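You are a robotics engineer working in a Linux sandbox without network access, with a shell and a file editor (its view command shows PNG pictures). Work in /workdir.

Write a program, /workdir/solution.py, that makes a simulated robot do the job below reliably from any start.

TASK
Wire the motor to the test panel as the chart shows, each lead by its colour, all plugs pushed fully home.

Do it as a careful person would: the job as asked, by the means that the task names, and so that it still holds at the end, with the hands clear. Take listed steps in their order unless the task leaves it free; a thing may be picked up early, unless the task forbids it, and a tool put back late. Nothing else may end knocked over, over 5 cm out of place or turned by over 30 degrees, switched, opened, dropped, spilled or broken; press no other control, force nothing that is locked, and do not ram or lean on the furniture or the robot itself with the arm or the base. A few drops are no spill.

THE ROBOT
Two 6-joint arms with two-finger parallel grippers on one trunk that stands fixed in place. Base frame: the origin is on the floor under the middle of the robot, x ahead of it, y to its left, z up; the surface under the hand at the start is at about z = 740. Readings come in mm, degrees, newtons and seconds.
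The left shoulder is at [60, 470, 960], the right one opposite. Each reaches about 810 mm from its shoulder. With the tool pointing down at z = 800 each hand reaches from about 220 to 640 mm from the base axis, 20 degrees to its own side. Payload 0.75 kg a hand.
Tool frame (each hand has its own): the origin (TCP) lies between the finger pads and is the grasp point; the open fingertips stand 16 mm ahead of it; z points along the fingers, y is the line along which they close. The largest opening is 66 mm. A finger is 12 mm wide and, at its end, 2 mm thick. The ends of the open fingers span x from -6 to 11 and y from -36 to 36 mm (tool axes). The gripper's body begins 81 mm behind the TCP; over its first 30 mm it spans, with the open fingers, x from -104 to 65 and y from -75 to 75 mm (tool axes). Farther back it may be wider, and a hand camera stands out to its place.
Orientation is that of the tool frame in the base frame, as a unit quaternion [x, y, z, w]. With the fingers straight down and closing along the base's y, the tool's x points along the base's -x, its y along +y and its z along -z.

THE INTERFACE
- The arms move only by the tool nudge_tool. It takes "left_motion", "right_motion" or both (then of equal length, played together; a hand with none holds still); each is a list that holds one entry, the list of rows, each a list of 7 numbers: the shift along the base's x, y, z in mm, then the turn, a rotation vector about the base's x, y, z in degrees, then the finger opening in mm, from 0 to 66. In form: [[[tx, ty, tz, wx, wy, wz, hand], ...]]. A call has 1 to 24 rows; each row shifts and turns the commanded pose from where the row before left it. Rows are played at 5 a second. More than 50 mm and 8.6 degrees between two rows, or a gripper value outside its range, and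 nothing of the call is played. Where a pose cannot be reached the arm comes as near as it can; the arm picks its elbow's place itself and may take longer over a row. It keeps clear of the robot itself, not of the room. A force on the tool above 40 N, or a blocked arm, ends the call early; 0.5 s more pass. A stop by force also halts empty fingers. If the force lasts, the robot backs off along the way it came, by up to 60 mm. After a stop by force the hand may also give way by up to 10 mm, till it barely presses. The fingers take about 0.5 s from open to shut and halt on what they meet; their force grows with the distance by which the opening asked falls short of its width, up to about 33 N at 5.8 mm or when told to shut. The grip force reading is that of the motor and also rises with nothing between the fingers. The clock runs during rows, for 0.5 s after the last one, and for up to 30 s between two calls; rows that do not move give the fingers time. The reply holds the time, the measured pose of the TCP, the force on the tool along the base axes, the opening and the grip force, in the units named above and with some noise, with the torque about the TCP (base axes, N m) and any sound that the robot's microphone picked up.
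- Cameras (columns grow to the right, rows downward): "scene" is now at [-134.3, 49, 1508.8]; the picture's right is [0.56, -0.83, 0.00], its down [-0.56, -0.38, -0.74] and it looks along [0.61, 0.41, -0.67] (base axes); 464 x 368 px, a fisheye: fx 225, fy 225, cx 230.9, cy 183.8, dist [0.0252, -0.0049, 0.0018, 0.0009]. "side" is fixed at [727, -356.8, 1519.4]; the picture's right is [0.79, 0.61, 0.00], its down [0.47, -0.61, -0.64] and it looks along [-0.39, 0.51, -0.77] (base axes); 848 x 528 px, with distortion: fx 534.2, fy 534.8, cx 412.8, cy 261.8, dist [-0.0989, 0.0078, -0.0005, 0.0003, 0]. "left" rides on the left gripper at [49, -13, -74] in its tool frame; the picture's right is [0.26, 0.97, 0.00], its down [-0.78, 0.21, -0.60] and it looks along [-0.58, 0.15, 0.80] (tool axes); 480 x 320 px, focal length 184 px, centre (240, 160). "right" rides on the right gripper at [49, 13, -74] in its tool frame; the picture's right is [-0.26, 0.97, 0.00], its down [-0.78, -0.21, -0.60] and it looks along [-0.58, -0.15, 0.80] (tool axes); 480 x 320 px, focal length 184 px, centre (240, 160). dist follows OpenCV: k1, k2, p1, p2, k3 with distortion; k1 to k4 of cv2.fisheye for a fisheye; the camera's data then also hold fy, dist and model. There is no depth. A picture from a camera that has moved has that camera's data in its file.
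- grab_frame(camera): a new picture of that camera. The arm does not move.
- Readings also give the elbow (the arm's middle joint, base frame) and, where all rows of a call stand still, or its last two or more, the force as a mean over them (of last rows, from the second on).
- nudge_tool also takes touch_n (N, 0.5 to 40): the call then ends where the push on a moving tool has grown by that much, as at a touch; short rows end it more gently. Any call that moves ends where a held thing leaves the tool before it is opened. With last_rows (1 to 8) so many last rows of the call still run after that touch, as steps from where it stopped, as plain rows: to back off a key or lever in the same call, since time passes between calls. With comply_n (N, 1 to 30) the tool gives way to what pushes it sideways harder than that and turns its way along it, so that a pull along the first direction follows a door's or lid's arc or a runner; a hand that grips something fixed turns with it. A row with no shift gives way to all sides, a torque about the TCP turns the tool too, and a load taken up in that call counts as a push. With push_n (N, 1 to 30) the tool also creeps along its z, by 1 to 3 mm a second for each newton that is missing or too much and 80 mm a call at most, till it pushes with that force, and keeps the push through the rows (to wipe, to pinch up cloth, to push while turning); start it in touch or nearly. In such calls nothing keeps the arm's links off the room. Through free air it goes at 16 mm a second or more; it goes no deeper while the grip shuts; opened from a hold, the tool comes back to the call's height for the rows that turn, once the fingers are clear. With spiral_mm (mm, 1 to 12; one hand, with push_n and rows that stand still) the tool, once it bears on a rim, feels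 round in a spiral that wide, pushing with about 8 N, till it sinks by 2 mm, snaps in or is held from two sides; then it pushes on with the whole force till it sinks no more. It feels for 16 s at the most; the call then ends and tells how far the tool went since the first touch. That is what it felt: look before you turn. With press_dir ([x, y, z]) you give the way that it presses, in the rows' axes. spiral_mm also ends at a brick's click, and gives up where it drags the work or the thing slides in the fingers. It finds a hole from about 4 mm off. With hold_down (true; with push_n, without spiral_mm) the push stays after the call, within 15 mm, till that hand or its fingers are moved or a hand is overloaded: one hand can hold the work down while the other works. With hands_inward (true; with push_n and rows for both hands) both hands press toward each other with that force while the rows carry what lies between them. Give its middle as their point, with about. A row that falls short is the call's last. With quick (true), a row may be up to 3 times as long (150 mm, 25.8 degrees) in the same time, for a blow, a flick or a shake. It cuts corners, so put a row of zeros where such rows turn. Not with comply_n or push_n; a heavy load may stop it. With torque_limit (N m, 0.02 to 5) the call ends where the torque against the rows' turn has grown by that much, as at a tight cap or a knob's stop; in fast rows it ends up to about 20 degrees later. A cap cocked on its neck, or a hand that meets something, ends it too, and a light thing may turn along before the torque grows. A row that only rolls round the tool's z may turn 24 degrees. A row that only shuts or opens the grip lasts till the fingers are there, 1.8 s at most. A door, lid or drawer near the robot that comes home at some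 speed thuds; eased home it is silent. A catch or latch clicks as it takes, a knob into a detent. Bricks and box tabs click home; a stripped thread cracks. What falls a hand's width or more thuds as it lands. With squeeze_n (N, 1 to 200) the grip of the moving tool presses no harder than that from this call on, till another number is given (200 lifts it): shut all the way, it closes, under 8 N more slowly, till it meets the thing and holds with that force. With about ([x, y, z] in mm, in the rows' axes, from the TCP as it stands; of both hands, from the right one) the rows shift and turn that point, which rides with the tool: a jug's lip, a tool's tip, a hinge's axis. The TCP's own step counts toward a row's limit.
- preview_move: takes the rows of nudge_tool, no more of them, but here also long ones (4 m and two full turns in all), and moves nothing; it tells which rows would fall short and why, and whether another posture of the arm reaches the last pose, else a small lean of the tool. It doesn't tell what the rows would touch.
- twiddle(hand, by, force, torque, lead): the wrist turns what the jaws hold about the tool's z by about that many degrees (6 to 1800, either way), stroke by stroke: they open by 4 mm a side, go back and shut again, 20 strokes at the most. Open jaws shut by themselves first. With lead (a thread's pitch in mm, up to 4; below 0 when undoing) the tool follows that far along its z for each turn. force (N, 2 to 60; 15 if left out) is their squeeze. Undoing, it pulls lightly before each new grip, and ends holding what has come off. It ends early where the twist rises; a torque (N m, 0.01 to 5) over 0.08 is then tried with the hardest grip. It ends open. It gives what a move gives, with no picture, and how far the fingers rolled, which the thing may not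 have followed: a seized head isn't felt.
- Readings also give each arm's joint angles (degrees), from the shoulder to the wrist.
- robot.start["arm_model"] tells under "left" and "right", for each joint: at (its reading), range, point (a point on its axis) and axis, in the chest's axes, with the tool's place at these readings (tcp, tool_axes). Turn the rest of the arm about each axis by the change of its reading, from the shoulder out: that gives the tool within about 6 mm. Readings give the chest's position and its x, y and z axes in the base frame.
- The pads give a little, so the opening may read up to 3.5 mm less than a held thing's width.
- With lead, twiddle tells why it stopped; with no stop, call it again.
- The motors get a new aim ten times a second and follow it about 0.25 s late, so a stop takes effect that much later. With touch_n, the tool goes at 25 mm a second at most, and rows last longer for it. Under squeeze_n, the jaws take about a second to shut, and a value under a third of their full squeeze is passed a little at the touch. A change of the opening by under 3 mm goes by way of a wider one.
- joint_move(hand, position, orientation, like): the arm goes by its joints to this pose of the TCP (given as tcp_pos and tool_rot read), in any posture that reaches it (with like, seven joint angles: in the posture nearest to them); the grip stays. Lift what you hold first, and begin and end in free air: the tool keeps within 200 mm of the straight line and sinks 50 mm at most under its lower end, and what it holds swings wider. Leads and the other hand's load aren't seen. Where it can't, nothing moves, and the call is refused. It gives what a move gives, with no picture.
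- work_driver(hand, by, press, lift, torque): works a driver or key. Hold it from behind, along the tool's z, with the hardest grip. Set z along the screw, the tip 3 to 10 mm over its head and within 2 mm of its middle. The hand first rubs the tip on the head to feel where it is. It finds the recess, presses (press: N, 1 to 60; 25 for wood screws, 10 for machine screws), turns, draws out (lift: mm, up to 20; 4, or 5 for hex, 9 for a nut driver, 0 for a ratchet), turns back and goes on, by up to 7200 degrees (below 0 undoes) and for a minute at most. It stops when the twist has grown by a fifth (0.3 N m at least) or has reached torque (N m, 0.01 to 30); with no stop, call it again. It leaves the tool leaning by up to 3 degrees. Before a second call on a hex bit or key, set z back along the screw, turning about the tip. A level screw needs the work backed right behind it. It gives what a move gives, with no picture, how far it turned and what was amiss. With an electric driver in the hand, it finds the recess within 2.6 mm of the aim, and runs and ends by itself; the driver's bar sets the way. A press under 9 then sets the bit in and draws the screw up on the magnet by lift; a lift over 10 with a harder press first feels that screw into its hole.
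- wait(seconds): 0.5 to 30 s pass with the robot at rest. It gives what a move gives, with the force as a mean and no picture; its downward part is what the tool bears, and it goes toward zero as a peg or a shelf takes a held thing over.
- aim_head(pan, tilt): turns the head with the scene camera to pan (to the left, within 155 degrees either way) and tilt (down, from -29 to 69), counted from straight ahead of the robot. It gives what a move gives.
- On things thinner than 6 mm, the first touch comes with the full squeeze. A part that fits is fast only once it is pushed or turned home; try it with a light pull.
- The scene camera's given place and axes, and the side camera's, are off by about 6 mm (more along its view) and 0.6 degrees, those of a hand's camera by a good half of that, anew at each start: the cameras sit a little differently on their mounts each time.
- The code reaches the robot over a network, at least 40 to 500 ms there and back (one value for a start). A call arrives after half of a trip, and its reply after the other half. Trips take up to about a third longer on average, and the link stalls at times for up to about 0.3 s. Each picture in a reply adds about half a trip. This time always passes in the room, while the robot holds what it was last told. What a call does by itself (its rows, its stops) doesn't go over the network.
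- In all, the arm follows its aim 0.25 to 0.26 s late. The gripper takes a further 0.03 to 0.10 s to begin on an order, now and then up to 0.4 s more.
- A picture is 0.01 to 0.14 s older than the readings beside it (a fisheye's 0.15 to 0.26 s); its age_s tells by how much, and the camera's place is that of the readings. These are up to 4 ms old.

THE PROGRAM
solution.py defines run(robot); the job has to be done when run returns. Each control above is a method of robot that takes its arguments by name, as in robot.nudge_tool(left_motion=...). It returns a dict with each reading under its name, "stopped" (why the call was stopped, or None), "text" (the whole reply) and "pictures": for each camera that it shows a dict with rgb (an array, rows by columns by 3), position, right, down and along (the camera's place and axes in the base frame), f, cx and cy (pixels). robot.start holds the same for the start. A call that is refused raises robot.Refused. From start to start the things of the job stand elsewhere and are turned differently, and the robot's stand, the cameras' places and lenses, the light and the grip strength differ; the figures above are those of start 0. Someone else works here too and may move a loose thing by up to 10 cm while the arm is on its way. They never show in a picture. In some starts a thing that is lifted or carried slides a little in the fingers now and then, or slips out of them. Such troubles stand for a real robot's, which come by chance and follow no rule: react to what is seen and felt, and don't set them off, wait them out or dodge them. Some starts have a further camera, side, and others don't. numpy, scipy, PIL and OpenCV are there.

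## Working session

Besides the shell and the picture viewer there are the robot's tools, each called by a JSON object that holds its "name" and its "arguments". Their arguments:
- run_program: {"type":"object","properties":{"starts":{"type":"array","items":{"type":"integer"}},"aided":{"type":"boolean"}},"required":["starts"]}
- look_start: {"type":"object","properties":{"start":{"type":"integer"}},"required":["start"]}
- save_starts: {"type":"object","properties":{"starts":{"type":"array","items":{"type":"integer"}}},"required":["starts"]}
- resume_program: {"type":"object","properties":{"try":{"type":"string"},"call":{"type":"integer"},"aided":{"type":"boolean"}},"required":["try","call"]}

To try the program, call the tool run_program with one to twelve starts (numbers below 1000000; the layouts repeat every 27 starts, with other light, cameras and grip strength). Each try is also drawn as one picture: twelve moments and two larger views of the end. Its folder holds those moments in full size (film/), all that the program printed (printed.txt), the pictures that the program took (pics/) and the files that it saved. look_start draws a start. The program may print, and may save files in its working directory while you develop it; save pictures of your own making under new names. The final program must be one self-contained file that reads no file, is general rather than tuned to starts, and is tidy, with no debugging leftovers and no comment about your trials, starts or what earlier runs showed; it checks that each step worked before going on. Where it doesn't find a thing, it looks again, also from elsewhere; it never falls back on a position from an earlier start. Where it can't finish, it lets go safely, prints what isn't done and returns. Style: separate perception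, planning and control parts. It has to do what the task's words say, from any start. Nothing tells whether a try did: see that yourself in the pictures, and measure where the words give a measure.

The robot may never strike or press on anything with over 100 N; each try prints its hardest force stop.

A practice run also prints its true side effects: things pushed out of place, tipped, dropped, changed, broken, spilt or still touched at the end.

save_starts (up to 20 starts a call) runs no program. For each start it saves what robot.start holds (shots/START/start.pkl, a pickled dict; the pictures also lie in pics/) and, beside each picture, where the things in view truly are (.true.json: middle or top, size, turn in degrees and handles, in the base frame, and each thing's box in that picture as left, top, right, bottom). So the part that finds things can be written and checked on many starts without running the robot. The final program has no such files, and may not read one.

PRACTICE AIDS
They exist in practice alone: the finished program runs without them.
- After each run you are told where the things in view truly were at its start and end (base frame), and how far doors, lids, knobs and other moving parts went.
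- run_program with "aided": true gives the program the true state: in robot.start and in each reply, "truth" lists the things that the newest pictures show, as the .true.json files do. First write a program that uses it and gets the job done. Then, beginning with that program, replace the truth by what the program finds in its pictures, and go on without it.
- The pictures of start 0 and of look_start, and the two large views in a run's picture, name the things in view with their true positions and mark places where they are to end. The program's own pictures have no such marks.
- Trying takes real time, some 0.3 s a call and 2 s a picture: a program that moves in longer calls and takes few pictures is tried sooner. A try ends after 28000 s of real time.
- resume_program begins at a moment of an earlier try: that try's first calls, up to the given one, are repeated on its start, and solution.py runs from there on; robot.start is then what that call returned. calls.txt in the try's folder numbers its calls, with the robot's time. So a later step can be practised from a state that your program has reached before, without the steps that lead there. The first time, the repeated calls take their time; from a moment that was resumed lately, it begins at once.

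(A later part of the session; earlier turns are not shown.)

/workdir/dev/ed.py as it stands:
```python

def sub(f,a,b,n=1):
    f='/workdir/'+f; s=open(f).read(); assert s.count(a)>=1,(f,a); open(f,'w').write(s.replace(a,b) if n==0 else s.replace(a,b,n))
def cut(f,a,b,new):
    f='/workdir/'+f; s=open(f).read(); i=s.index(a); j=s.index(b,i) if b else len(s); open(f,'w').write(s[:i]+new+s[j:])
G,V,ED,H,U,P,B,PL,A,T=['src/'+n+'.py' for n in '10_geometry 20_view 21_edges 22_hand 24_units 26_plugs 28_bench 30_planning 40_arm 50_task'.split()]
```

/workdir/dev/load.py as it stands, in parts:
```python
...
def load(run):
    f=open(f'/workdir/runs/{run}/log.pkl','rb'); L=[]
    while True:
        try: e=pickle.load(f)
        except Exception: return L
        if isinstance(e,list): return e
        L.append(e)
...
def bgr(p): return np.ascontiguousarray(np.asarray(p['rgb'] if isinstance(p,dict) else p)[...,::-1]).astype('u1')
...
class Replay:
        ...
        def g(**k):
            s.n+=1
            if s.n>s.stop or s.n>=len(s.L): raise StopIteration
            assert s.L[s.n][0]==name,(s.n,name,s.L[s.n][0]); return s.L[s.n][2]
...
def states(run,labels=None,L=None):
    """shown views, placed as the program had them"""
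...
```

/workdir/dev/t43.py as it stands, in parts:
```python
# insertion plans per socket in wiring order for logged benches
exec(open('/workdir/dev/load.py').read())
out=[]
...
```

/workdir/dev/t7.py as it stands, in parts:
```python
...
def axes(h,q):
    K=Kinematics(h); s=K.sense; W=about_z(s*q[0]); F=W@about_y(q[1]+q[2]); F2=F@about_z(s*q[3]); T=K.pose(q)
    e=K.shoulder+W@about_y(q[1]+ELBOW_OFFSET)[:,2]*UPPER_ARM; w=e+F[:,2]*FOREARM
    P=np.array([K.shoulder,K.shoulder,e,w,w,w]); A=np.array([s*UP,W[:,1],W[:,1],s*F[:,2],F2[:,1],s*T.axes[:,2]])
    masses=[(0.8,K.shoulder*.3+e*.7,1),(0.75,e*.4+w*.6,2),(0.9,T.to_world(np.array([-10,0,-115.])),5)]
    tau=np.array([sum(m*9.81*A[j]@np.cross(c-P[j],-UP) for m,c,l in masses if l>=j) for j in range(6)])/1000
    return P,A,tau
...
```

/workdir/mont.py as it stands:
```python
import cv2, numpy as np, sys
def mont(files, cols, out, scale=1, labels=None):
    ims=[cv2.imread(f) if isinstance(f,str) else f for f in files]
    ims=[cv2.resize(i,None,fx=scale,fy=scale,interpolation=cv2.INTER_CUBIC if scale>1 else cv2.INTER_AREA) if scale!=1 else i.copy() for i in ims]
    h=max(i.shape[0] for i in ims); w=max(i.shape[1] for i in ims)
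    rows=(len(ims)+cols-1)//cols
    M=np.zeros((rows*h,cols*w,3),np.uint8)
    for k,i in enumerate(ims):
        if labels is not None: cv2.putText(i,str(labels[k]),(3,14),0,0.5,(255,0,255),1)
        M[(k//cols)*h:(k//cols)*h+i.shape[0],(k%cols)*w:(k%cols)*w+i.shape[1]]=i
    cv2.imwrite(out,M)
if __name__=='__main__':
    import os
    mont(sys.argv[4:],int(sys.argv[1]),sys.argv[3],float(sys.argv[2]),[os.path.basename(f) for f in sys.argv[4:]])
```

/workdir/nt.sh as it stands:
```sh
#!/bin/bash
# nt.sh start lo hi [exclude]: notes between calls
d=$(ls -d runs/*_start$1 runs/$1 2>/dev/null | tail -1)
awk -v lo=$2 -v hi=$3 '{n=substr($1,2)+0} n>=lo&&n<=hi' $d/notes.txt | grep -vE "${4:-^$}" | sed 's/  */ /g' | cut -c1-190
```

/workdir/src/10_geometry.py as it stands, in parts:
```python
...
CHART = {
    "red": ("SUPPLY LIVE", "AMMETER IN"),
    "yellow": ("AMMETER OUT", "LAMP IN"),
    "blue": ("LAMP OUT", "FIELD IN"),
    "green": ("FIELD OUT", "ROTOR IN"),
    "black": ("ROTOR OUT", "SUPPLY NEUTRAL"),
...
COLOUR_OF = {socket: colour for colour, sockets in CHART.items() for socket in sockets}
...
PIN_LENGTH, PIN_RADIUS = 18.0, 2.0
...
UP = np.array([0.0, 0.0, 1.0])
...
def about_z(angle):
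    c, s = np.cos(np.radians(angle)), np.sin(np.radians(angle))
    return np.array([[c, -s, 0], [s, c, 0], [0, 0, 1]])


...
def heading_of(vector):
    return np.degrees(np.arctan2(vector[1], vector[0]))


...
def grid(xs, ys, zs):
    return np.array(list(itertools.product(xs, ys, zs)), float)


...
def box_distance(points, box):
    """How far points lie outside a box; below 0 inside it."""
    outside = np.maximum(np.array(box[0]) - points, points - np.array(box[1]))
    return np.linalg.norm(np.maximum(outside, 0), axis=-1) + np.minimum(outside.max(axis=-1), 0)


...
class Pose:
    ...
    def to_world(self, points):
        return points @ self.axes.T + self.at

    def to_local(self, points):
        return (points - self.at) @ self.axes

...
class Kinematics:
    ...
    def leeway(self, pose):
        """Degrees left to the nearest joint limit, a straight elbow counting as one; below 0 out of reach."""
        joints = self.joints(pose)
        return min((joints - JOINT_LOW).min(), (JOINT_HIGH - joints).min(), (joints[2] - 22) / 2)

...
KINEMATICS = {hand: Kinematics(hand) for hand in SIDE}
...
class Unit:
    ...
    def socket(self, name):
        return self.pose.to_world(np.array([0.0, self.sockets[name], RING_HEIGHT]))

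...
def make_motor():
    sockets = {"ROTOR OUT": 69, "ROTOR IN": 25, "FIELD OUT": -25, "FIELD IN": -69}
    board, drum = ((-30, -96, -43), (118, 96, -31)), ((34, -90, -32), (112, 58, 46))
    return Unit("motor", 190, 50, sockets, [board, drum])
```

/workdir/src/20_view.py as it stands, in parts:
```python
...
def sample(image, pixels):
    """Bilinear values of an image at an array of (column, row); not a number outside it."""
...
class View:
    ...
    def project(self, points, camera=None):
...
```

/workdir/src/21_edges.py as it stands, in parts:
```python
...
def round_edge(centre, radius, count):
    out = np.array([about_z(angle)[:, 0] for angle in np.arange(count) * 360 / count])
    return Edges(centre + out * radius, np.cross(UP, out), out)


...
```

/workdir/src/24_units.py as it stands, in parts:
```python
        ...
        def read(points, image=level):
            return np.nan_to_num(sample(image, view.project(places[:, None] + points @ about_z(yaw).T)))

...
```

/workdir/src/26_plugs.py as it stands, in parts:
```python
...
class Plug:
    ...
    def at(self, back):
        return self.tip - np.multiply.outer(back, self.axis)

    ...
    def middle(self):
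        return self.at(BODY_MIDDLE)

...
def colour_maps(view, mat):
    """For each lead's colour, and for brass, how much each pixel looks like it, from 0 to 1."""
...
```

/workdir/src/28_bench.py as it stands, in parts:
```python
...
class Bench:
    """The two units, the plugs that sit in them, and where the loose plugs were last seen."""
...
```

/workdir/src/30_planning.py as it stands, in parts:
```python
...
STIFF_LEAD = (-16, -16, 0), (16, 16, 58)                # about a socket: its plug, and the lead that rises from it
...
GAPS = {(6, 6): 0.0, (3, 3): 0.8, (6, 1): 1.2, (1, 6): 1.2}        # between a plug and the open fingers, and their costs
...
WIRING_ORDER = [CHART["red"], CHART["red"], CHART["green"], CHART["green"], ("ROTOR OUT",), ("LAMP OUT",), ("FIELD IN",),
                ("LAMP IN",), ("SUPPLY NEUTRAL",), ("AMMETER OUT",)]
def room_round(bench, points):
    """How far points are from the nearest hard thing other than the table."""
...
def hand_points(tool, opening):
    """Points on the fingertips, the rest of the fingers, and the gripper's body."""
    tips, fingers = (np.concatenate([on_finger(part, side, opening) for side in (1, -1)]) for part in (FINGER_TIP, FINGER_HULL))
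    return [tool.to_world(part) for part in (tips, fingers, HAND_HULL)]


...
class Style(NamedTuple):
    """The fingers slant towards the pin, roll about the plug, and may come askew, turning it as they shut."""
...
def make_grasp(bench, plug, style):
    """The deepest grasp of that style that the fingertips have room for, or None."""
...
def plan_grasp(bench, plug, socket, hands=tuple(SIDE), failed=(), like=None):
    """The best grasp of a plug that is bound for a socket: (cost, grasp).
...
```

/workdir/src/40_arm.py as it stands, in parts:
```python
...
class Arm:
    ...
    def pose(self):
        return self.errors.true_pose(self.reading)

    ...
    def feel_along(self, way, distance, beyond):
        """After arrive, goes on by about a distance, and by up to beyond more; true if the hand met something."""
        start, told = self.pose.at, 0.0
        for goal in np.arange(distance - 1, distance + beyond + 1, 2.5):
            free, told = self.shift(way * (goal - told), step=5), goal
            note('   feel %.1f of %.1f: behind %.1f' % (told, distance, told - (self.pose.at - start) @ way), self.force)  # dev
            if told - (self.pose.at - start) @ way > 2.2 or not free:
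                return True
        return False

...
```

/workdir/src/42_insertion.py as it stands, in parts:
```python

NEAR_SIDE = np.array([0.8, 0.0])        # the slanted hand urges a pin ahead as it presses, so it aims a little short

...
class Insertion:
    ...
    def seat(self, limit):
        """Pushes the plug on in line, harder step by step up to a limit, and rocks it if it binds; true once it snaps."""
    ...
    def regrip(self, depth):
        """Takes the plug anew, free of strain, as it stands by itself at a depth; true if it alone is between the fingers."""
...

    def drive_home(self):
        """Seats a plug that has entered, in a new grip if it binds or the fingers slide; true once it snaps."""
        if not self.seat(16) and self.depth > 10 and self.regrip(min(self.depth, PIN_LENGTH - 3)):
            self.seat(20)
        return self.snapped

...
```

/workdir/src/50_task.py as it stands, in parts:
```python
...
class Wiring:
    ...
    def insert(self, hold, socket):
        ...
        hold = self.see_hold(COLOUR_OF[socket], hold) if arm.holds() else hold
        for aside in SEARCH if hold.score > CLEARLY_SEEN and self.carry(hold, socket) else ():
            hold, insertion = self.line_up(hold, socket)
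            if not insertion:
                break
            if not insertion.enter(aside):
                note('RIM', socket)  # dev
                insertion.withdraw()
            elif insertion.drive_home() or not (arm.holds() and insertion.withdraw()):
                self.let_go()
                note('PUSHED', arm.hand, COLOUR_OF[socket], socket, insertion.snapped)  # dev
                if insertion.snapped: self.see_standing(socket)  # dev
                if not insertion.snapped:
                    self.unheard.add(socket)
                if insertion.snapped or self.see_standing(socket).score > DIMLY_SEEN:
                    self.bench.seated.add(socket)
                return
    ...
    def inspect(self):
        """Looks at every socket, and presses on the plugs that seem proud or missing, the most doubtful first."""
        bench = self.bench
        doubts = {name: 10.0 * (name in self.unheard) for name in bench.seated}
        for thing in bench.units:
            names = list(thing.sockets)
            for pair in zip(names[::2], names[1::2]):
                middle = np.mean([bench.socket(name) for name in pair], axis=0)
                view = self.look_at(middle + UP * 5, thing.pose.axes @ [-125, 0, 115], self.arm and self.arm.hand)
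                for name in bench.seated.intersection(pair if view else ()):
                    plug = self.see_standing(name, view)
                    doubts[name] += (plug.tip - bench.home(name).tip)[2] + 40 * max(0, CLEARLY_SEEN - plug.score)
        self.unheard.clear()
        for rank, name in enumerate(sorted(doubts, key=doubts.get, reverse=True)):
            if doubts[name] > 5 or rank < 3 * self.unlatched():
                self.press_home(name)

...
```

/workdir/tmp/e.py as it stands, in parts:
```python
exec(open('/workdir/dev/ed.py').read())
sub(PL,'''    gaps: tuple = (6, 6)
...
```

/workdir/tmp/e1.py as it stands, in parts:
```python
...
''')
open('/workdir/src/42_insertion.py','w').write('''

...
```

View /workdir/tmp/b.png

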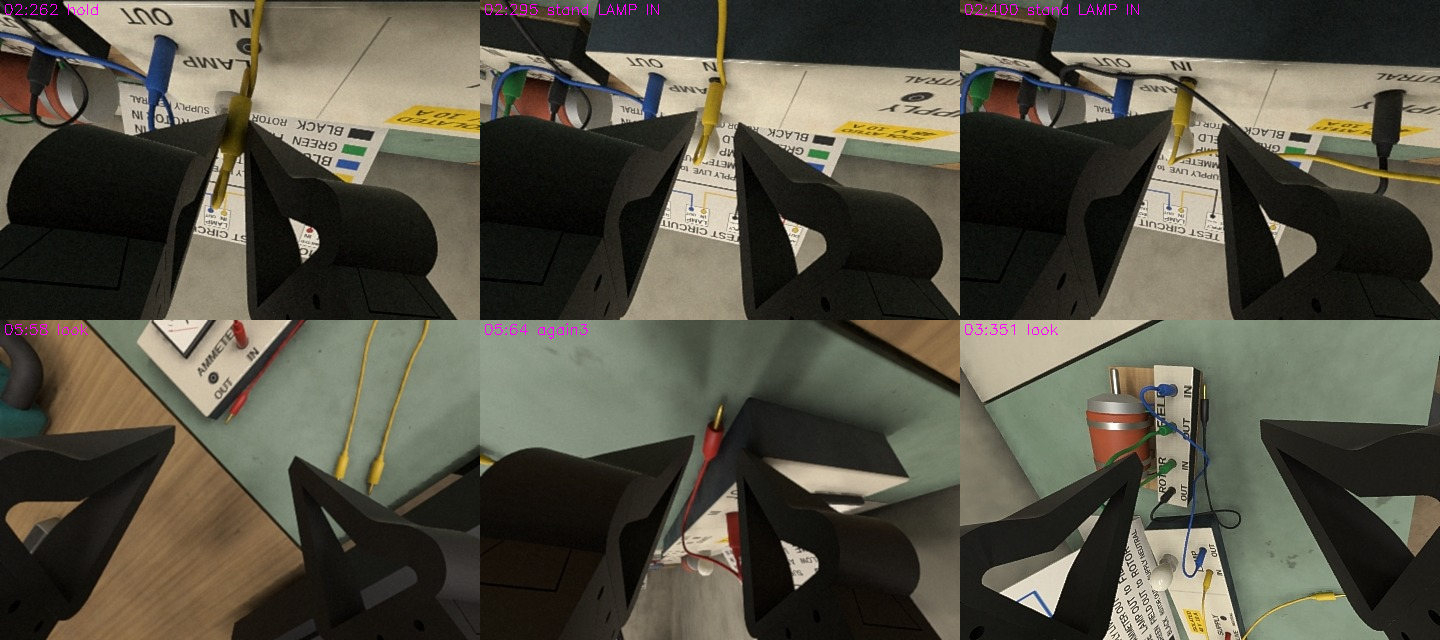

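View /workdir/tmp/a.png

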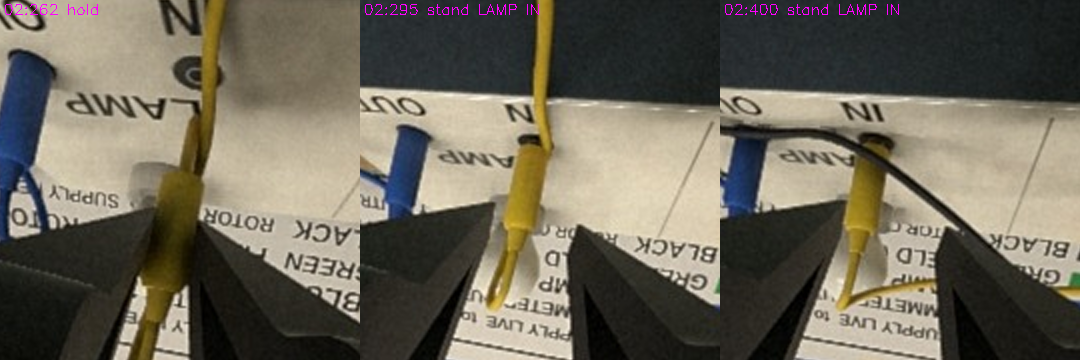

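```bash
cd /workdir && sed -n 1,70p src/21_edges.py | grep -n "def round_edge" -A8; cat > dev/t44.py <<'EOF'
# lead over the socket at hover
exec(open('/workdir/dev/load.py').read())
R=[]
for d in sorted(sum([glob.glob(f'/workdir/runs/{a}_start*') for a in sys.argv[2:]],[])):
    run=d.split('/')[-1]
    for v in states(run,['hold']):
        b=v.bench; p=v.plugs[0]; name=min(COLOUR_OF,key=lambda n:np.linalg.norm(b.socket(n)-p.tip)); m=b.socket(name)
        if np.linalg.norm(m+UP*11-p.tip)>9: continue
        C=colour_maps(v,v.mat); row={}
        for r in (3,5.5,7.5,9,10.5):
            px=v.project(round_edge(m+UP*(1 if r<7 else 0),r,32).points)
            row[r]={c:np.nan_to_num(sample(C[c],px)) for c in CHART}
        u=v.project(m).astype(int); im=np.pad(v.rgb,((60,60),(60,60),(0,0)))[u[1]+30:u[1]+110,u[0]+20:u[0]+100,::-1].astype('u1')
        R.append((run,v.n,name,row,im))
pickle.dump(R,open(f'/workdir/tmp/{sys.argv[1]}.pkl','wb')); print(len(R))
EOF
(python3 dev/t44.py ring1 014 015 & python3 dev/t44.py ring2 016 017; wait)
cat > dev/t45.py <<'EOF'
exec(open('/workdir/dev/load.py').read())
R=sum([pickle.load(open(f'/workdir/tmp/ring{i}.pkl','rb')) for i in (1,2)],[])
col=lambda r,rr:max((r[3][rr][c]>.5).sum() for c in CHART if c!='black'); bl=lambda r,rr:(r[3][rr]['black']>.5).sum()
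for rr in (3,5.5,7.5,9,10.5): print(rr,np.bincount([col(r,rr) for r in R]),np.bincount([bl(r,rr) for r in R]))
A=sorted(R,key=lambda r:-(col(r,5.5)*3+col(r,7.5)+col(r,9)*.3))[:14]+sorted([r for r in R if COLOUR_OF[r[2]]=='black'],key=lambda r:-bl(r,9))[:7]
ims=[]
for r in A:
    im=cv2.resize(r[4],(200,200),interpolation=cv2.INTER_CUBIC); cv2.putText(im,'%s:%d %d %d b%d'%(r[0].replace('_start','_')[1:],r[1],col(r,5.5),col(r,7.5),bl(r,9)),(2,12),0,.42,(255,0,255)); ims.append(im)
cv2.imwrite('/workdir/tmp/a.png',np.vstack([np.hstack(ims[i:i+7]) for i in (0,7,14)]))
EOF
python3 dev/t45.py
```

```text
27:def round_edge(centre, radius, count):
28-    out = np.array([about_z(angle)[:, 0] for angle in np.arange(count) * 360 / count])
29-    return Edges(centre + out * radius, np.cross(UP, out), out)
30-
31-
32-def find_edges(image, pixels, normals, reach):
33-    """Where along each normal, within reach, the image brightens most steeply: (offset, steepness)."""
34-    steps = np.arange(-reach - 1.5, reach + 1.51, 0.5)
35-    profile = sample(image, pixels[:, None] + normals[:, None] * steps[:, None])
235
271
3 [491   2   2   0   0   0   0   0   0   1   0   0   1   1   1   3   0   1   2   0   1] [  1   0   0   0   0   0   0   0   0   0   2   2   1   4   3   0   3   3   0   1   1   1   2   0   6   2   4   6   4   1   3   6 450]
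5.5 [474   5   5   4   2   0   3   6   1   1   2   1   0   2] [ 0  0  1  0  0  0  1  0  0  2  1  2  3  8 13 13 11 35 49 54 66 79 62 30 29 11 11  8  4  0  3  4  6]
7.5 [491   0   0   0   6   3   4   0   1   1] [441  11   6   6  10   0   2   6   3   2   7   5   2   0   1   1   1   0   0   0   1   1]
9 [487   1   2   2  11   1   1   1] [469  13   3   5   2   1   2   0   3   1   3   1   1   0   0   0   0   2]
10.5 [480   4   3   5   7   4   0   3] [398  64  24   5   2   0   1   1   4   2   1   0   1   1   0   1   1]
```

View /workdir/tmp/a.png

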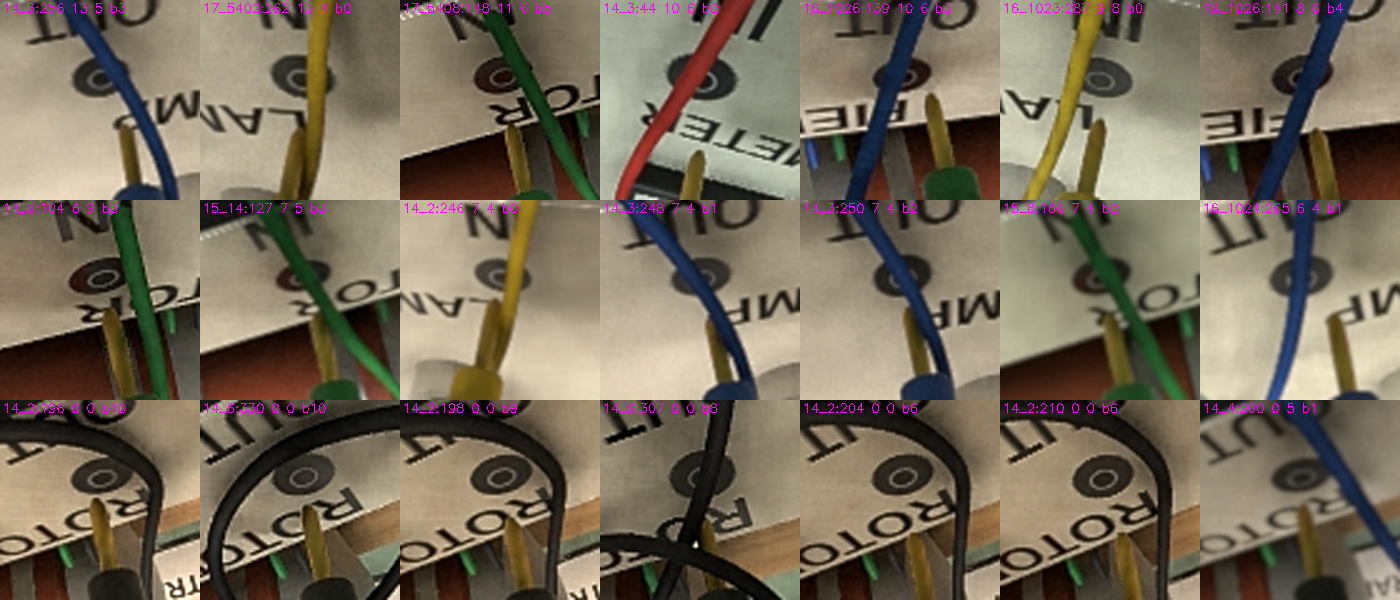

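```bash
cd /workdir && cat > dev/t46.py <<'EOF'
# rise seen in the final inspection
import re,glob,sys,numpy as np
R=[]
for d in sorted(sum([glob.glob(f'/workdir/runs/{a}_start*') for a in sys.argv[1:]],[])):
    L=open(d+'/notes.txt').readlines()
    for i,l in enumerate(L):
        m=re.search(r'\[(\d+) .*standing ([A-Z ]+) rise (\S+) tilt (\S+) sc (\S+)(.*)',l)
        if m:
            first=any('PUSHED' in x for x in L[i-2:i]); r,sc=float(m[3]),float(m[5]); dbt=r+40*max(0,.42-sc)
            R.append((first,dbt,sc))
            if dbt>1.7: print(d[14:],m[1],'first' if first else 'insp',m[2],r,m[4],sc,re.sub(' +',' ',m[6]))
R=np.array(R)
for f in (1,0): print(f,(R[:,0]==f).sum(),np.percentile(R[R[:,0]==f,1],[0,10,50,90,97,100]).round(1),np.percentile(R[R[:,0]==f,2],[0,3,10,50]).round(2))
EOF
python3 dev/t46.py 015 016 017; ./nt.sh 014_start2 246 275 'fit' | cut -c1-130
```

```text
015_start11 224 first LAMP OUT 5.1 0 0.69  true [560. 50. 800.] 0
015_start11 427 insp LAMP OUT 5.3 2 0.56  true [560. 50. 800.] 1
015_start13 416 first AMMETER OUT 3.7 3 0.64  true [460. 455. 796.] 1
015_start14 376 first AMMETER OUT 4.0 1 0.73  true [560. 305. 795.] 0
015_start15 386 first AMMETER OUT 3.0 3 0.74  true [560. 405. 796.] 0
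015_start17 325 first AMMETER OUT 3.1 4 0.73  true [560. 305. 796.] 1
015_start8 412 first AMMETER OUT 3.9 2 0.67  true [560. 255. 795.] 0
016_start1017 110 first AMMETER IN 3.8 2 0.7  true [610. 205. 795.] 0
016_start1018 351 first AMMETER OUT 2.7 0 0.65  true [510. 305. 796.] 0
016_start1019 349 first AMMETER OUT 2.5 2 0.67  true [510. 305. 795.] 0
016_start1019 356 insp LAMP OUT 2.2 4 0.64  true [ 510. -100. 795.] 0
016_start1022 415 first AMMETER OUT 3.5 9 0.66  true [560. 355. 795.] 0
016_start1026 394 first AMMETER OUT 2.2 0 0.69  true [510. 455. 795.] 0
017_start5402 295 first LAMP IN 3.2 2 0.65  
017_start5402 392 insp LAMP IN 5.0 3 0.63  
017_start5402 400 insp LAMP IN 3.4 1 0.62  
017_start5404 348 first AMMETER OUT 1.8 3 0.67  
017_start5407 355 insp ROTOR IN 4.0 2 0.66  
017_start5408 412 first AMMETER OUT 2.5 1 0.7  
017_start5410 355 first AMMETER OUT 3.0 4 0.65  
1 300 [-2.  -1.9 -0.6  1.1  3.   5.1] [0.56 0.6  0.63 0.69]
0 311 [-2.  -2.  -1.8  0.8  1.5  5.3] [0.4  0.5  0.55 0.63]
[246 408s] hold w 10.6 tip [28.1 0.4 35.6] slant 47.9->51.3 along -0.0 across -2.8 sc 0.50 true [459. 50. 821.] tilt 4 err [ 0.6 1
[246 408s] miss [2.1 0.7 7.2] tilt 3.0
[247 410s] move [ 0. 0. -4. 0.] at [0.4 0.5 5.3] F [-2.2 1.2 2.4] true [460. 50. 819.] 1
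[248 411s] move [-0.2 -0.2 3. 0. ] at [-0.6 -0.3 -1.8] F [-1.4 1.6 2.8] true [460. 50. 812.] 1
[249 412s] move [-0.2 -0.2 6. 1. ] at [ 0.2 -0.5 -4.2] F [ 2.4 -1.6 4.4] true [460. 50. 809.] 1
[250 413s] move [-0.2 -0.2 10. 2. ] at [-0.5 -0.2 -7.3] F [ 1.1 -0.4 5.5] true [461. 50. 806.] 1
[251 415s] move [0.2 0.1 9.8 6.3] at [ 1. -0.8 -11.7] F [-3.2 2.4 4. ] true [460. 51. 802.] 1
[252 416s] move [-0.2 0.4 14.2 4.8] at [ 1.1 -0.6 -13.2] F [ 4.5 -3.6 9.2] true [460. 50. 801.] 2
[253 418s] move [-0.6 0.7 15.7 10. ] at [ -0. -0.1 -15.7] F [ 1.2 -0.2 12.5] true [460. 50. 798.] 0
[254 419s] move [-0.6 0.7 18.2 13.3] at [ -0.3 -0.1 -17.3] F [ 1.7 -1. 16.7] true [460. 50. 797.] 0
[255 421s] move [-0.5 0.7 19.8 17.5] at [ -0.2 0.2 -17.4] F [-0.5 0.1 21. ] true [460. 50. 797.] 0
[256 422s] move [-0.4 0.7 19.9 21.8] at [ 0.6 -0.3 -18.2] F [-3.3 0.9 22.5] true [460. 50. 797.] 1
[257 424s] move [-0.7 -0.7 20.7 22. ] at [ 0.6 0.1 -19. ] F [-2.2 3.5 21.5] true [460. 50. 797.] 1
[258 425s] move [-0.9 2.3 21.5 22. ] at [ 0.7 -0.1 -19.1] F [ 0.1 -2.8 22.1] true [460. 50. 797.] 1
[259 426s] move [-2.7 0.8 21.6 22. ] at [ 0.6 -0.1 -19.2] F [ 0.8 -0.2 24.4] true [460. 50. 797.] 1
[260 427s] move [ 0. 0.8 21.7 22. ] at [ 0.6 -0.1 -19.4] F [-2.6 0.7 23.3] true [460. 50. 797.] 1
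[263 431s] PUSHED left yellow LAMP IN False
[264 431s] standing LAMP IN rise 3.5 tilt 1 sc 0.68 true [460. 50. 798.] 0
[264 431s] PRESS yellow LAMP IN
[264 431s] HOME yellow LAMP IN
[267 468s] black [ 345.9 -283.5 746.2] hd -127 dip 8 sc 0.64 bu 0.00 room 20 20 true [ 345. -292. 746.] tilt 90 err [-2.1 4.5 -0.5
[269 471s] black [ 346.2 -283.8 746. ] hd -130 dip -0 sc 0.60 bu 0.00 room 20 20 true [ 345. -292. 746.] tilt 90 err [-2. 4.3 0. ]
[269 471s] PICK black SUPPLY NEUTRAL right (90, 0, 0) (12, 12) [ 346.2 -283.8 746. ]
[271 478s] arrive [-1.6 0.4 9.2 0.6 1.6 -1. ]
[272 478s] black [ 345.8 -284.2 746. ] hd -129 dip -0 sc 0.62 bu 0.00 room 20 20 true [ 345. -292. 746.] tilt 90 err [-2.3 4. 0. ]
[272 478s] pick (90, 0, 0) (12, 12) moved 0.5 twist 0.3
[273 482s] arrive [-0.2 0.1 0.3 0.2 -0.1 -0.4]
[274 482s] black [ 345.9 -284.3 746. ] hd -130 dip -0 sc 0.68 bu 0.00 room 20 20 true [ 345. -292. 746.] tilt 90 err [-2.3 3.9 0. 
[274 482s] pick (90, 0, 0) (12, 12) moved 0.1 twist 0.6
[275 485s] trim was [ 2.3 0. -3.7] now [-0.1 -0.5 -0.4] True
```

```bash
cd /workdir && cat > dev/t47.py <<'EOF'
exec(open('/workdir/dev/load.py').read())
from collections import Counter
v=[s for s in states('017_start5403',['look']) if s.n==351][-1]; b=v.bench; p=v.plugs[0]
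print('wall dist pin,mid,neck',room_round(b,p.at(np.array([6,33,55.]))))
for part,sl in (('neck',90),('neck',60),('pin',90),('pin',115)):
  for roll in (0,12,22,30,40):
    out=[]
    for gaps in GAPS:
        st=Style('right',part,sl,roll,0,gaps); g=make_grasp(b,p,st)
        if not g: out.append('none'); continue
        P=hand_points(g.tool,st.span)
        out.append('d%.1f f%.1f b%.0f s%.0f lee%.0f'%(g.depth,room_round(b,P[1]).min(),room_round(b,P[2]).min(),min(box_distance(P[2]-b.socket(n),STIFF_LEAD).min() for n in b.seated),KINEMATICS['right'].leeway(g.tool)))
    print(part,sl,roll,out)
EOF
python3 dev/t47.py; grep -n "def on_finger" -B8 -A8 src/22_hand.py
```

```text
wall dist pin,mid,neck [0.91 2.5  3.79]
neck 90 0 ['none', 'none', 'd5.5 f-2.6 b2 s-13 lee17', 'none']
neck 90 12 ['none', 'none', 'd1.5 f1.0 b14 s-1 lee24', 'none']
neck 90 22 ['none', 'none', 'none', 'none']
neck 90 30 ['none', 'none', 'none', 'none']
neck 90 40 ['none', 'none', 'd1.5 f10.5 b50 s31 lee22', 'none']
neck 60 0 ['none', 'none', 'd5.5 f-10.0 b-7 s-16 lee-9', 'none']
neck 60 12 ['none', 'none', 'd3.5 f-4.4 b6 s-5 lee4', 'none']
neck 60 22 ['none', 'none', 'd2.5 f1.2 b3 s0 lee9', 'none']
neck 60 30 ['none', 'none', 'd2.0 f5.5 b1 s-0 lee11', 'none']
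neck 60 40 ['none', 'none', 'd2.0 f8.1 b5 s12 lee11', 'none']
pin 90 0 ['none', 'none', 'none', 'none']
pin 90 12 ['none', 'none', 'none', 'none']
pin 90 22 ['none', 'none', 'none', 'none']
pin 90 30 ['none', 'none', 'none', 'none']
pin 90 40 ['none', 'none', 'none', 'none']
pin 115 0 ['none', 'none', 'none', 'none']
pin 115 12 ['none', 'none', 'none', 'none']
pin 115 22 ['none', 'none', 'none', 'none']
pin 115 30 ['none', 'none', 'none', 'none']
pin 115 40 ['none', 'none', 'none', 'none']
9-FINGER_EDGE = (-1.3, 0.0, 16.0), (-25.3, 6.7, -50.0)
10-FINGER_BLADE = [(8.4, 0, 16), (8.4, 2, 16), (-1.3, 0, 16), (19.7, 26.6, -40), (19.7, 5, -40), (-26, 6.7, -52)]
11-FINGER_ROOT = [(x, y, z) for x, z in ((16, -32), (23, -39), (27.5, -46), (27, -52), (20, -70), (-26, -52), (-24, -70))
12-               for y in (5.5, 27)]
13-PINCH = np.array([3.4, 0.0, 12.0])        # the middle of the patch by which the pads hold a plug
14-MOUNT_SPREAD = np.diag(np.square([3.5, 3.5, 3.5, 0.3, 0.3, 0.3]))
15-
16-
17:def on_finger(points, side, width):
18-    return (np.array(points, float) + [0, width / 2, 0]) * [1, side, 1]
19-
20-
21-def nominal_mount(hand):
22-    """The hand's camera in tool axes."""
23-    along = unit(np.array([-0.5763, 0.1524 * SIDE[hand], 0.8029]))
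24-    right = unit(np.cross(along, UP))
25-    return Pose(np.array([48.5, -12.9 * SIDE[hand], -74.05]), np.array([right, np.cross(along, right), along]).T)
```

```bash
cd /workdir && cat > dev/t48.py <<'EOF'
exec(open('/workdir/dev/load.py').read())
ims=[]
S={s.n:s for s in states('017_start5403')}
for n in (338,340,397,402):
    v=S[n]; b=v.bench; im=cv2.resize(bgr(v.rgb**.6*255**.4),None,fx=1.6,fy=1.6,interpolation=cv2.INTER_CUBIC)
    for x,z,c in ((-25,0,(255,0,255)),(-25,-43,(255,0,255)),(-30,-43,(0,255,255)),(-30,-31,(0,255,255))):
        for p in (v.project(b.motor.pose.to_world(grid([x],np.linspace(-95,95,12),[z])))+.5)*1.6-.5: cv2.circle(im,tuple(p.round().astype(int)),1,c,-1)
    ims.append(im[:330])
cv2.imwrite('/workdir/tmp/a.png',np.vstack([np.hstack(ims[:2]),np.hstack(ims[2:])]))
EOF
python3 dev/t48.py; python3 - <<'EOF'
import json,glob
for f in glob.glob('/workdir/shots/3/pics/*scene.true.json'):
    for t in json.load(open(f))['things']:
        if 'motor' in t['name']: print(t)
EOF
```

```text
{'name': 'rewound motor', 'centre': [651.0, -297.0, 785.0], 'size': [190.0, 140.0, 90.0], 'yaw': -109.0, 'tilt': 0, 'foot_top_z': [740.0, 830.0], 'box': [251, 210, 293, 244]}
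```

View /workdir/tmp/a.png

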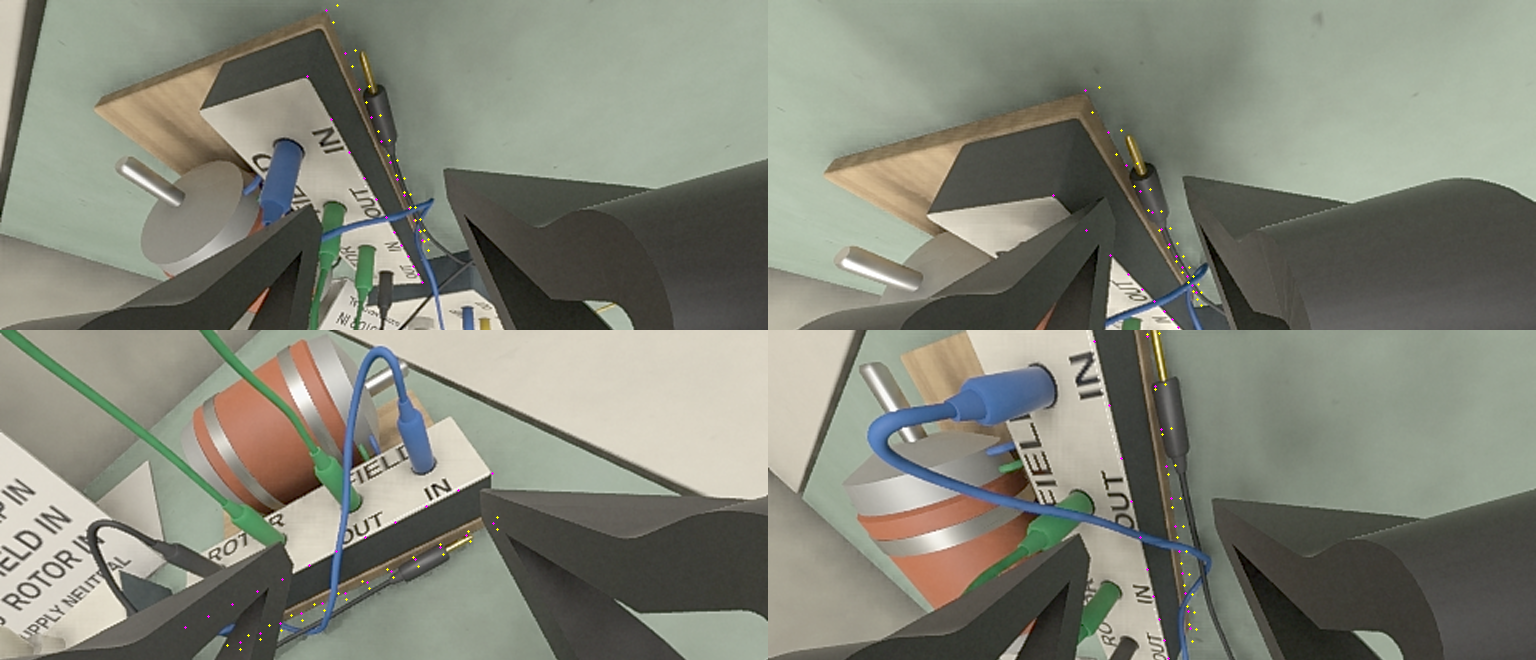

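```bash
cd /workdir && grep -n "parts" src/24_units.py; cat > /tmp/e6.py <<'EOF'
exec(open('/workdir/dev/ed.py').read())
I='src/42_insertion.py'
sub(G,"((-30, -96, -43), (118, 96, -31))","((-25, -95, -43), (115, 95, -33))")
sub(I,'''    def drive_home(self):
        """Seats a plug that has entered, in a new grip if it binds or the fingers slide; true once it snaps."""
        if not self.seat(16) and self.depth > 10 and self.regrip(min(self.depth, PIN_LENGTH - 3)):
            self.seat(20)
''','''    def drive_home(self, limit):
        """Seats a plug that has entered, in a new grip if it binds or the fingers slide; true once it snaps."""
        if not self.seat(SEATING_FORCE) and self.depth > 10 and self.regrip(min(self.depth, PIN_LENGTH - 3)):
            self.seat(limit)
''')
sub(I,"NEAR_SIDE =","SEATING_FORCE = 16.0                    # more than a plug needs, less than squeezes a lead that is caught under it\nNEAR_SIDE =")
sub(T,"insertion.drive_home() or","insertion.drive_home(SEATING_FORCE + 6 * (not sidesteps)) or")
sub(T,"if doubts[name] > 5 or","if doubts[name] > 2.5 or")
sub(A,'''        for goal in np.arange(distance - 1, distance + beyond + 1, 2.5):
''','''        for goal in [*np.arange(7, distance - 4, 7), *np.arange(distance - 1, distance + beyond + 1, 2.5)]:
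''')
sub(A,"@ way > 2.2 or not free","@ way > (2.2 if told > distance - 2 else 5) or not free")
EOF
python3 /tmp/e6.py; cat > dev/t49.py <<'EOF'
# graspability of plugs near walls, for the second plug of each lead
exec(open('/workdir/dev/load.py').read())
from collections import Counter
rng=np.random.default_rng(int(sys.argv[1])); C=Counter(); t0=time.time()
D=sorted(glob.glob('/workdir/runs/01[567]_start*'))
order=['SUPPLY LIVE','AMMETER IN','ROTOR IN','FIELD OUT']+[w[0] for w in WIRING_ORDER[4:]]
LEN=dict(red=255,green=225,blue=370,black=420,yellow=430)
while time.time()-t0<float(sys.argv[2]):
    d=D[rng.integers(len(D))]; s=pickle.load(open(d+'/state.pkl','rb')); b=Bench()
    for u,p in zip(b.units,s['units']): u.pose=Pose(*p)
    k=rng.choice([1,3,6,8,9]); o=list(order)
    if k in(1,3) and rng.random()<.5: o[k-1],o[k]=o[k],o[k-1]
    name=o[k]; b.seated=set(o[:k]); c=COLOUR_OF[name]; anchor=b.socket([n for n in CHART[c] if n!=name][0])
    u=b.units[rng.integers(2)]
    m=u.pose.to_world(np.array([-31-rng.exponential(10),rng.uniform(-1,1)*(u.length/2+30),-37]))
    if not 50<np.linalg.norm((m-anchor)[:2])<LEN[c]-90: continue
    ax=about_z(rng.normal()*25)@u.pose.axes[:,1]*np.sign((m-anchor)@u.pose.axes[:,1]); p=Plug(m+ax*33,ax,.6)
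    if (room_round(b,p.at(np.array([0,18,48,70.])))<[2,6,6,2]).any(): continue
    p.tip[:2]+=rng.normal(size=2)*1.0
    cost,g=plan_grasp(b,p,name); key=g.style.part+('' if cost>=8 else ' direct') if g else 'NONE'; C[key]+=1
    if not g: print(d[14:],name,u.name,u.pose.to_local(p.middle)[:2].round(),'hd %.0f'%heading_of(p.axis),room_round(b,p.at(np.array([6,33,55.]))).round(),p.middle.round())
print(C)
EOF
(python3 dev/t49.py 1 200 > tmp/o1 & python3 dev/t49.py 2 200 > tmp/o2; wait); cat tmp/o1 tmp/o2
```

```text
Counter({'body': 53, 'body direct': 40, 'pin': 12, 'neck': 1})
Counter({'body': 60, 'body direct': 47, 'pin': 10})
```

```bash
cd /workdir && sed 's/exponential(10)/exponential(1.5)/; s/rng.normal()\*25/rng.normal()*5+180*(rng.random()<.25)/' dev/t49.py > tmp/t49b.py && sed 's/m=u.pose.to_world(np.array(\[-31.*/m=np.array([rng.uniform(185,720),rng.uniform(-520,560),0.]); m[2]=b.ground(m)+6/; s/rng.normal()\*25/rng.uniform(0,360)/; s/\[2,6,6,2\]/[2,5.9,5.9,2]/' dev/t49.py > tmp/t49c.py; (python3 tmp/t49b.py 1 300 > tmp/o1 & python3 tmp/t49c.py 2 300 > tmp/o2; wait); cat tmp/o1 tmp/o2 | cut -c1-130
```

```text
Counter({'pin': 61, 'body': 17, 'neck': 5, 'body direct': 3})
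015_start9 AMMETER OUT panel [  89. -223.] hd -169 [6. 6. 9.] [649. -75. 789.]
015_start10 SUPPLY LIVE panel [128. 128.] hd 97 [15. 12.  9.] [634. 226. 746.]
015_start15 SUPPLY NEUTRAL motor [149. -82.] hd -59 [11. 25. 17.] [ 674. -287.  746.]
017_start5403 AMMETER OUT motor [-18. 263.] hd 138 [6. 6. 6.] [679. -28. 789.]
016_start1026 SUPPLY NEUTRAL motor [ 99. 262.] hd 103 [ 8. 14. 17.] [623. 119. 746.]
017_start5410 SUPPLY NEUTRAL motor [104. 225.] hd 135 [ 6.  6. 15.] [607. -46. 789.]
017_start5408 AMMETER OUT motor [ 58. 383.] hd 73 [6. 6. 6.] [647.  39. 789.]
017_start5406 AMMETER OUT motor [210. 398.] hd 78 [ 4. 10. 15.] [685. 312. 746.]
016_start1021 FIELD OUT motor [ 55. 116.] hd 8 [14. 18. 21.] [484. -61. 746.]
016_start1017 AMMETER IN motor [ 76. 290.] hd 127 [6. 6. 6.] [627. -38. 789.]
Counter({'body direct': 133, 'body': 90, 'NONE': 10, 'pin': 6})
```

```bash
cd /workdir && cat src/24_units.py; sed -n 26,90p src/22_hand.py
```

```text
# ======================================================================================
# Perception: the panel and the motor
# ======================================================================================

def search_unit(view, thing):
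    """Finds a unit in a wide view by its pale deck, dark front and coloured part: (score, pose)."""
    red, green, blue = np.log(view.rgb + 8).transpose(2, 0, 1)
    level = np.log(view.grey + 8)
    if thing.name == "panel":
        tint, mark = soft_step((red + green) / 2 - blue, 0.7, 0.5), grid([58, 82], [-30, 0, 30], [0])
    else:
        tint, mark = soft_step(red - green, 0.5, 0.4), grid([52, 70], [-15, 0, 15], [40])
    half = thing.length / 2
    front, rear, high, low = (grid([DECK_FRONT + x], np.linspace(8 - half, half - 8, 12), [z])
                              for x, z in ((9, 0), (thing.depth - 12, 0), (0, -10), (0, -24)))
    inner, outer = (grid([-12, 12], [step - half, half - step], [0]) for step in (7, -7))

    def score(places, yaw):
        def read(points, image=level):
            return np.nan_to_num(sample(image, view.project(places[:, None] + points @ about_z(yaw).T)))

        def contrast(pale, dark, least):
            return soft_step(read(pale) - read(dark), least, 2 * least).mean(axis=1)
        return (contrast(front, high, 0.7) + contrast(rear, high, 0.7) + contrast(front, low, 0.7)
                + contrast(inner, outer, 0.2) + 2 * read(mark, tint).mean(axis=1)) / 6

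    def best(places, yaws):
        scores = np.array([score(places, yaw) for yaw in yaws])
        i, j = np.unravel_index(scores.argmax(), scores.shape)
        return scores[i, j], places[j], yaws[i]

    places = grid(np.arange(300, 800, 8), np.arange(-600, 600, 8), [DECK_Z])
    near_tint = cv2.dilate(tint, np.ones((15, 15), np.uint8))
    places = places[sample(near_tint, view.project(places + mark.mean(axis=0))) > 0.5]
    if not len(places):
        return 0.0, None
    _, place, yaw = best(places, np.arange(-42, 43, 3 if thing.name == "panel" else 6))
    found, place, yaw = best(place + grid(np.arange(-8, 9, 2), np.arange(-10, 11, 2), [0]), yaw + np.arange(-5, 5.1, 0.5))
    return found, Pose(place, about_z(yaw))


def unit_edges(thing, eye, free):
    """The outlines of a unit that can show from an eye point: the deck's, and the rings of the free sockets."""
    (front, right, floor), (rear, left, _) = thing.deck
    spacing = 5.5 * min(1, box_distance(thing.pose.to_local(eye), thing.deck) / 220)
    edges = (straight_edge((front, left, 0), (front, right, 0), (1, 0, 0), spacing)
             + straight_edge((rear, left, 0), (rear, right, 0), (-1, 0, 0), 12)
             + straight_edge((front, left, 0), (rear, left, 0), (0, -1, 0), spacing)
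             + straight_edge((front, right, 0), (rear, right, 0), (0, 1, 0), spacing))
    if thing.name == "panel" and thing.pose.to_local(eye)[0] < front - 25:
        edges += straight_edge((front, left, floor), (front, right, floor), (-1, 0, 0), 12)
    rings = [round_edge(np.array([0.0, y, RING_HEIGHT]), RING_RADIUS, 20) for name, y in thing.sockets.items() if name in free]
    return sum(rings, edges).placed(thing.pose), len(edges.points)


def ring_candidates(view, thing):
    """Places on the deck's level, near the row of sockets, that look like a dark ring on a pale face."""
    xs, ys = np.arange(-45.0, 46), np.arange(-thing.length / 2 - 25, thing.length / 2 + 26)
    places = thing.pose.to_world(grid(xs, ys, [RING_HEIGHT])).reshape(len(xs), len(ys), 3)
    flat = sample(view.masked(np.log(view.rgb[..., 0] + 20)), view.project(places))
    radius = np.hypot(*np.mgrid[-11:12, -11:12])
    dark, pale = (radius > 3.5) & (radius < 5.8), (radius > 7.5) & (radius < 10.5)
    seen = cv2.filter2D(np.isfinite(flat).astype(np.float32), -1, dark / dark.sum()) > 0.99
    flat = np.nan_to_num(flat, nan=5.0)
    inside, outside = (cv2.filter2D(flat, -1, part / part.sum()) for part in (dark, pale))
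    uneven = cv2.filter2D(flat ** 2, -1, dark / dark.sum()) - inside ** 2
    score = seen * (outside - inside) / (np.sqrt(np.maximum(uneven, 0)) + 0.15)
    rows, columns = np.nonzero((score >= cv2.dilate(score, np.ones((13, 13)))) & (score > 0.7))
    return places[rows, columns][np.argsort(-score[rows, columns])[:6]]


@dataclass
class UnitFit:
    camera: Pose              # where the camera truly is, if the unit stands where it is thought to
    spread: np.ndarray
    rings: dict               # socket: how much of its ring shows, from 0 to 1
    support: float            # the number of edge points that agree
    in_view: int              # and of those that might

    @property
    def good(self):
        return self.support > max(36, 0.4 * self.in_view) and max(self.rings.values(), default=1) > 0.35

    @property
    def absent(self):
        return self.support < 0.3 * self.in_view or max(self.rings.values(), default=1) < 0.18


def fit_unit(view, thing, free, spread):
    """Lines the model of a unit up with a hand's view of it; None where too little of it is in view."""
    edges, straight = unit_edges(thing, view.camera.at, free)
    image, names = view.masked(view.rgb[..., 0]), [name for name in thing.sockets if name in free]
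    in_view = np.isfinite(sample(image, view.project(edges.points))).sum()
    if in_view < 36:
        return None
    starts = [np.zeros(3)]
    for place, name in itertools.product(ring_candidates(view, thing), names):
        by = thing.socket(name) - place
        if by @ np.linalg.solve(spread[:3, :3], by) < 36 and min(np.linalg.norm(by - old) for old in starts) > 2:
            starts.append(by)

    def merit(fit):
        strayed = view.camera.step_to(fit[0])
        return fit[1].sum() + fit[1][straight:].sum() - strayed @ np.linalg.solve(spread, strayed) / 2

    schedules = (12, 8, 5, 3, 2, 1.5, 1.5), (5, 5, 5, 3, 3, 2, 1.5, 1.5), (2.5, 2, 2, 1.5, 1.5)
    camera, agreement, left = max((align_camera(view, image, edges, view.camera, spread, reaches, view.camera.shifted(by))
                                   for by in starts for reaches in schedules), key=merit)
    shown = np.isfinite(sample(image, view.project(edges.points, camera)))
    rings = {name: agrees.mean() for name, agrees, seen
             in zip(names, agreement[straight:].reshape(-1, 20), shown[straight:].reshape(-1, 20)) if seen.mean() > 0.7}
    return UnitFit(camera, left, rings, agreement.sum(), shown.sum())


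class Calibration:
    """A Kalman filter over where the units stand and over the errors of both hands."""

    SLOTS = {"panel": slice(0, 3), "motor": slice(3, 6), "left": slice(6, 18), "right": slice(18, 30)}
    PLAY = np.array([0.15, 0.15, 0.18, 0.4, 0.3, 0.4])        # of each joint, anew in each view

    def __init__(self):
        self.errors = {hand: HandErrors(hand) for hand in SIDE}
        self.covariance = np.diag(np.concatenate([np.ones(6), HandErrors.SPREAD, HandErrors.SPREAD]) ** 2)

    def doubt(self, thing, shift, twist):
        slot = self.SLOTS[thing.name]
        self.covariance[slot, slot] += np.diag(np.square([shift, shift, twist]))

    def observe(self, view, thing, free):
        """Fits a unit in a view; a good fit improves the filter and places the view exactly."""
        errors = self.errors[view.hand]
        view.place(errors)
        by_error = np.array([view.camera.step_to(errors.true_pose(view.reading, nudge).carry(errors.mount(nudge))) * 10
                             for nudge in np.eye(12) / 10]).T
        effect = np.zeros((6, len(self.covariance)))
        effect[:, self.SLOTS[view.hand]] = by_error
        effect[:, self.SLOTS[thing.name]] = -np.array(
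            [*np.eye(6)[:2], [*np.radians(np.cross(UP, view.camera.at - thing.pose.at)), *UP]]).T
        noise = by_error[:, :6] * self.PLAY ** 2 @ by_error[:, :6].T + np.diag(np.square([0.5, 0.5, 0.5, 0.1, 0.1, 0.1]))
        before = self.covariance.copy()
        for wider, shift in ((1, 0.5), (10, 0.5), (1, 10))[:3 if thing.name == "motor" else 2]:
            if thing.name == "motor":
                self.doubt(thing, shift, shift / 2)
            spread = effect @ self.covariance @ effect.T + wider * noise
            fit = fit_unit(view, thing, free, spread)
            if not fit or fit.good:
                break
        if not (fit and fit.good):
            self.covariance = before
        else:
            gain = self.covariance @ effect.T @ np.linalg.inv(spread)
            change = gain @ view.camera.step_to(fit.camera)
            self.covariance -= gain @ (spread - fit.spread) @ gain.T
            errors.values += change[self.SLOTS[view.hand]]
            relative = thing.pose.inverse().carry(fit.camera)
            x, y, yaw = change[self.SLOTS[thing.name]]
            thing.pose = Pose(thing.pose.at + [x, y, 0], about_z(yaw) @ thing.pose.axes)
            view.camera, view.mount = thing.pose.carry(relative), errors.mount()
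            view.tool = view.camera.carry(view.mount.inverse())
        return fit


def fit_mount(hand, views):
    """Where the camera truly sits on the hand, from the outline of the fingers in views of one opening."""
    image, width = np.mean([view.grey for view in views], axis=0), np.mean([view.width for view in views])
    outlines = [straight_edge(*on_finger(line, side, width), bright, 3.0)[1:last]
                for side in (1, -1)
                for line, bright, last in ((FINGER_BACK, (1, side, 1), 11), (FINGER_EDGE, (0, -side, 0), 22))]
    edges, nominal = sum(outlines[1:], outlines[0]), nominal_mount(hand)
    fits = [align_camera(views[0], image, edges, nominal, MOUNT_SPREAD, (12, 8, 4, 2, 1.5, 1.5), nominal.shifted(by))
            for by in grid([-4, 0, 4], [-3, 0, 3], [-3, 3])]
    return max(fits, key=lambda fit: fit[1].sum())[0]


class HandErrors:
    """How far a hand and its camera truly are from where the robot reads them."""

    # The offsets of the six joints, the shift of the shoulder, and the turn of the camera about the fingertips.
    SPREAD = np.array([1.0, 0.4, 0.6, 2.5, 1.5, 3.0, 1.2, 1.5, 2.0, 0.25, 0.25, 0.25])

    def __init__(self, hand):
        self.kinematics, self.values, self.fitted_mount = KINEMATICS[hand], np.zeros(12), nominal_mount(hand)

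    def true_pose(self, reading, change=0.0):
        values = self.values + change
        return self.kinematics.pose(self.kinematics.joints(reading) + values[:6]).shifted(values[6:9])

    def reading_of(self, pose):
        return self.kinematics.pose(self.kinematics.joints(pose.shifted(-self.values[6:9])) - self.values[:6])

    def mount(self, change=0.0):
        return self.fitted_mount.turned(turn((self.values + change)[9:]), np.zeros(3))


class HandView(View):
    """A view from a hand; once it is placed, tool and camera are where they are believed to truly be."""

    def __init__(self, picture, hand, width):
        super().__init__(picture)
        self.hand, self.width, self.colours, self.maps = hand, width, {}, {}
        self.mount = nominal_mount(hand)
        self.tool = self.reading = self.camera.carry(self.mount.inverse())
        self.fingers = None

    def place(self, errors):
        self.tool, self.mount = errors.true_pose(self.reading), errors.mount()
        self.camera, fingers = self.tool.carry(self.mount), np.zeros(self.grey.shape, np.uint8)
        for part, side in itertools.product((FINGER_BLADE, FINGER_ROOT), (1, -1)):
            fill_hull(fingers, self.project(on_finger(part, side, self.width), self.mount))
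        self.fingers = cv2.dilate(fingers, np.ones((3, 3), np.uint8)) > 0

    def masked(self, image):
        image = image.astype(np.float32)
        image[self.fingers] = np.nan
        return image

    def cover(self, points):
        """The pixels that a convex body covers, even where it reaches behind the camera."""
        between = np.concatenate([np.linspace(a, b, 25) for a, b in itertools.combinations(points, 2)])
        between, mask = between[self.camera.to_local(between)[:, 2] > 10], np.zeros(self.grey.shape, np.uint8)
        if len(between):
            fill_hull(mask, self.project(between))
        return mask > 0
```

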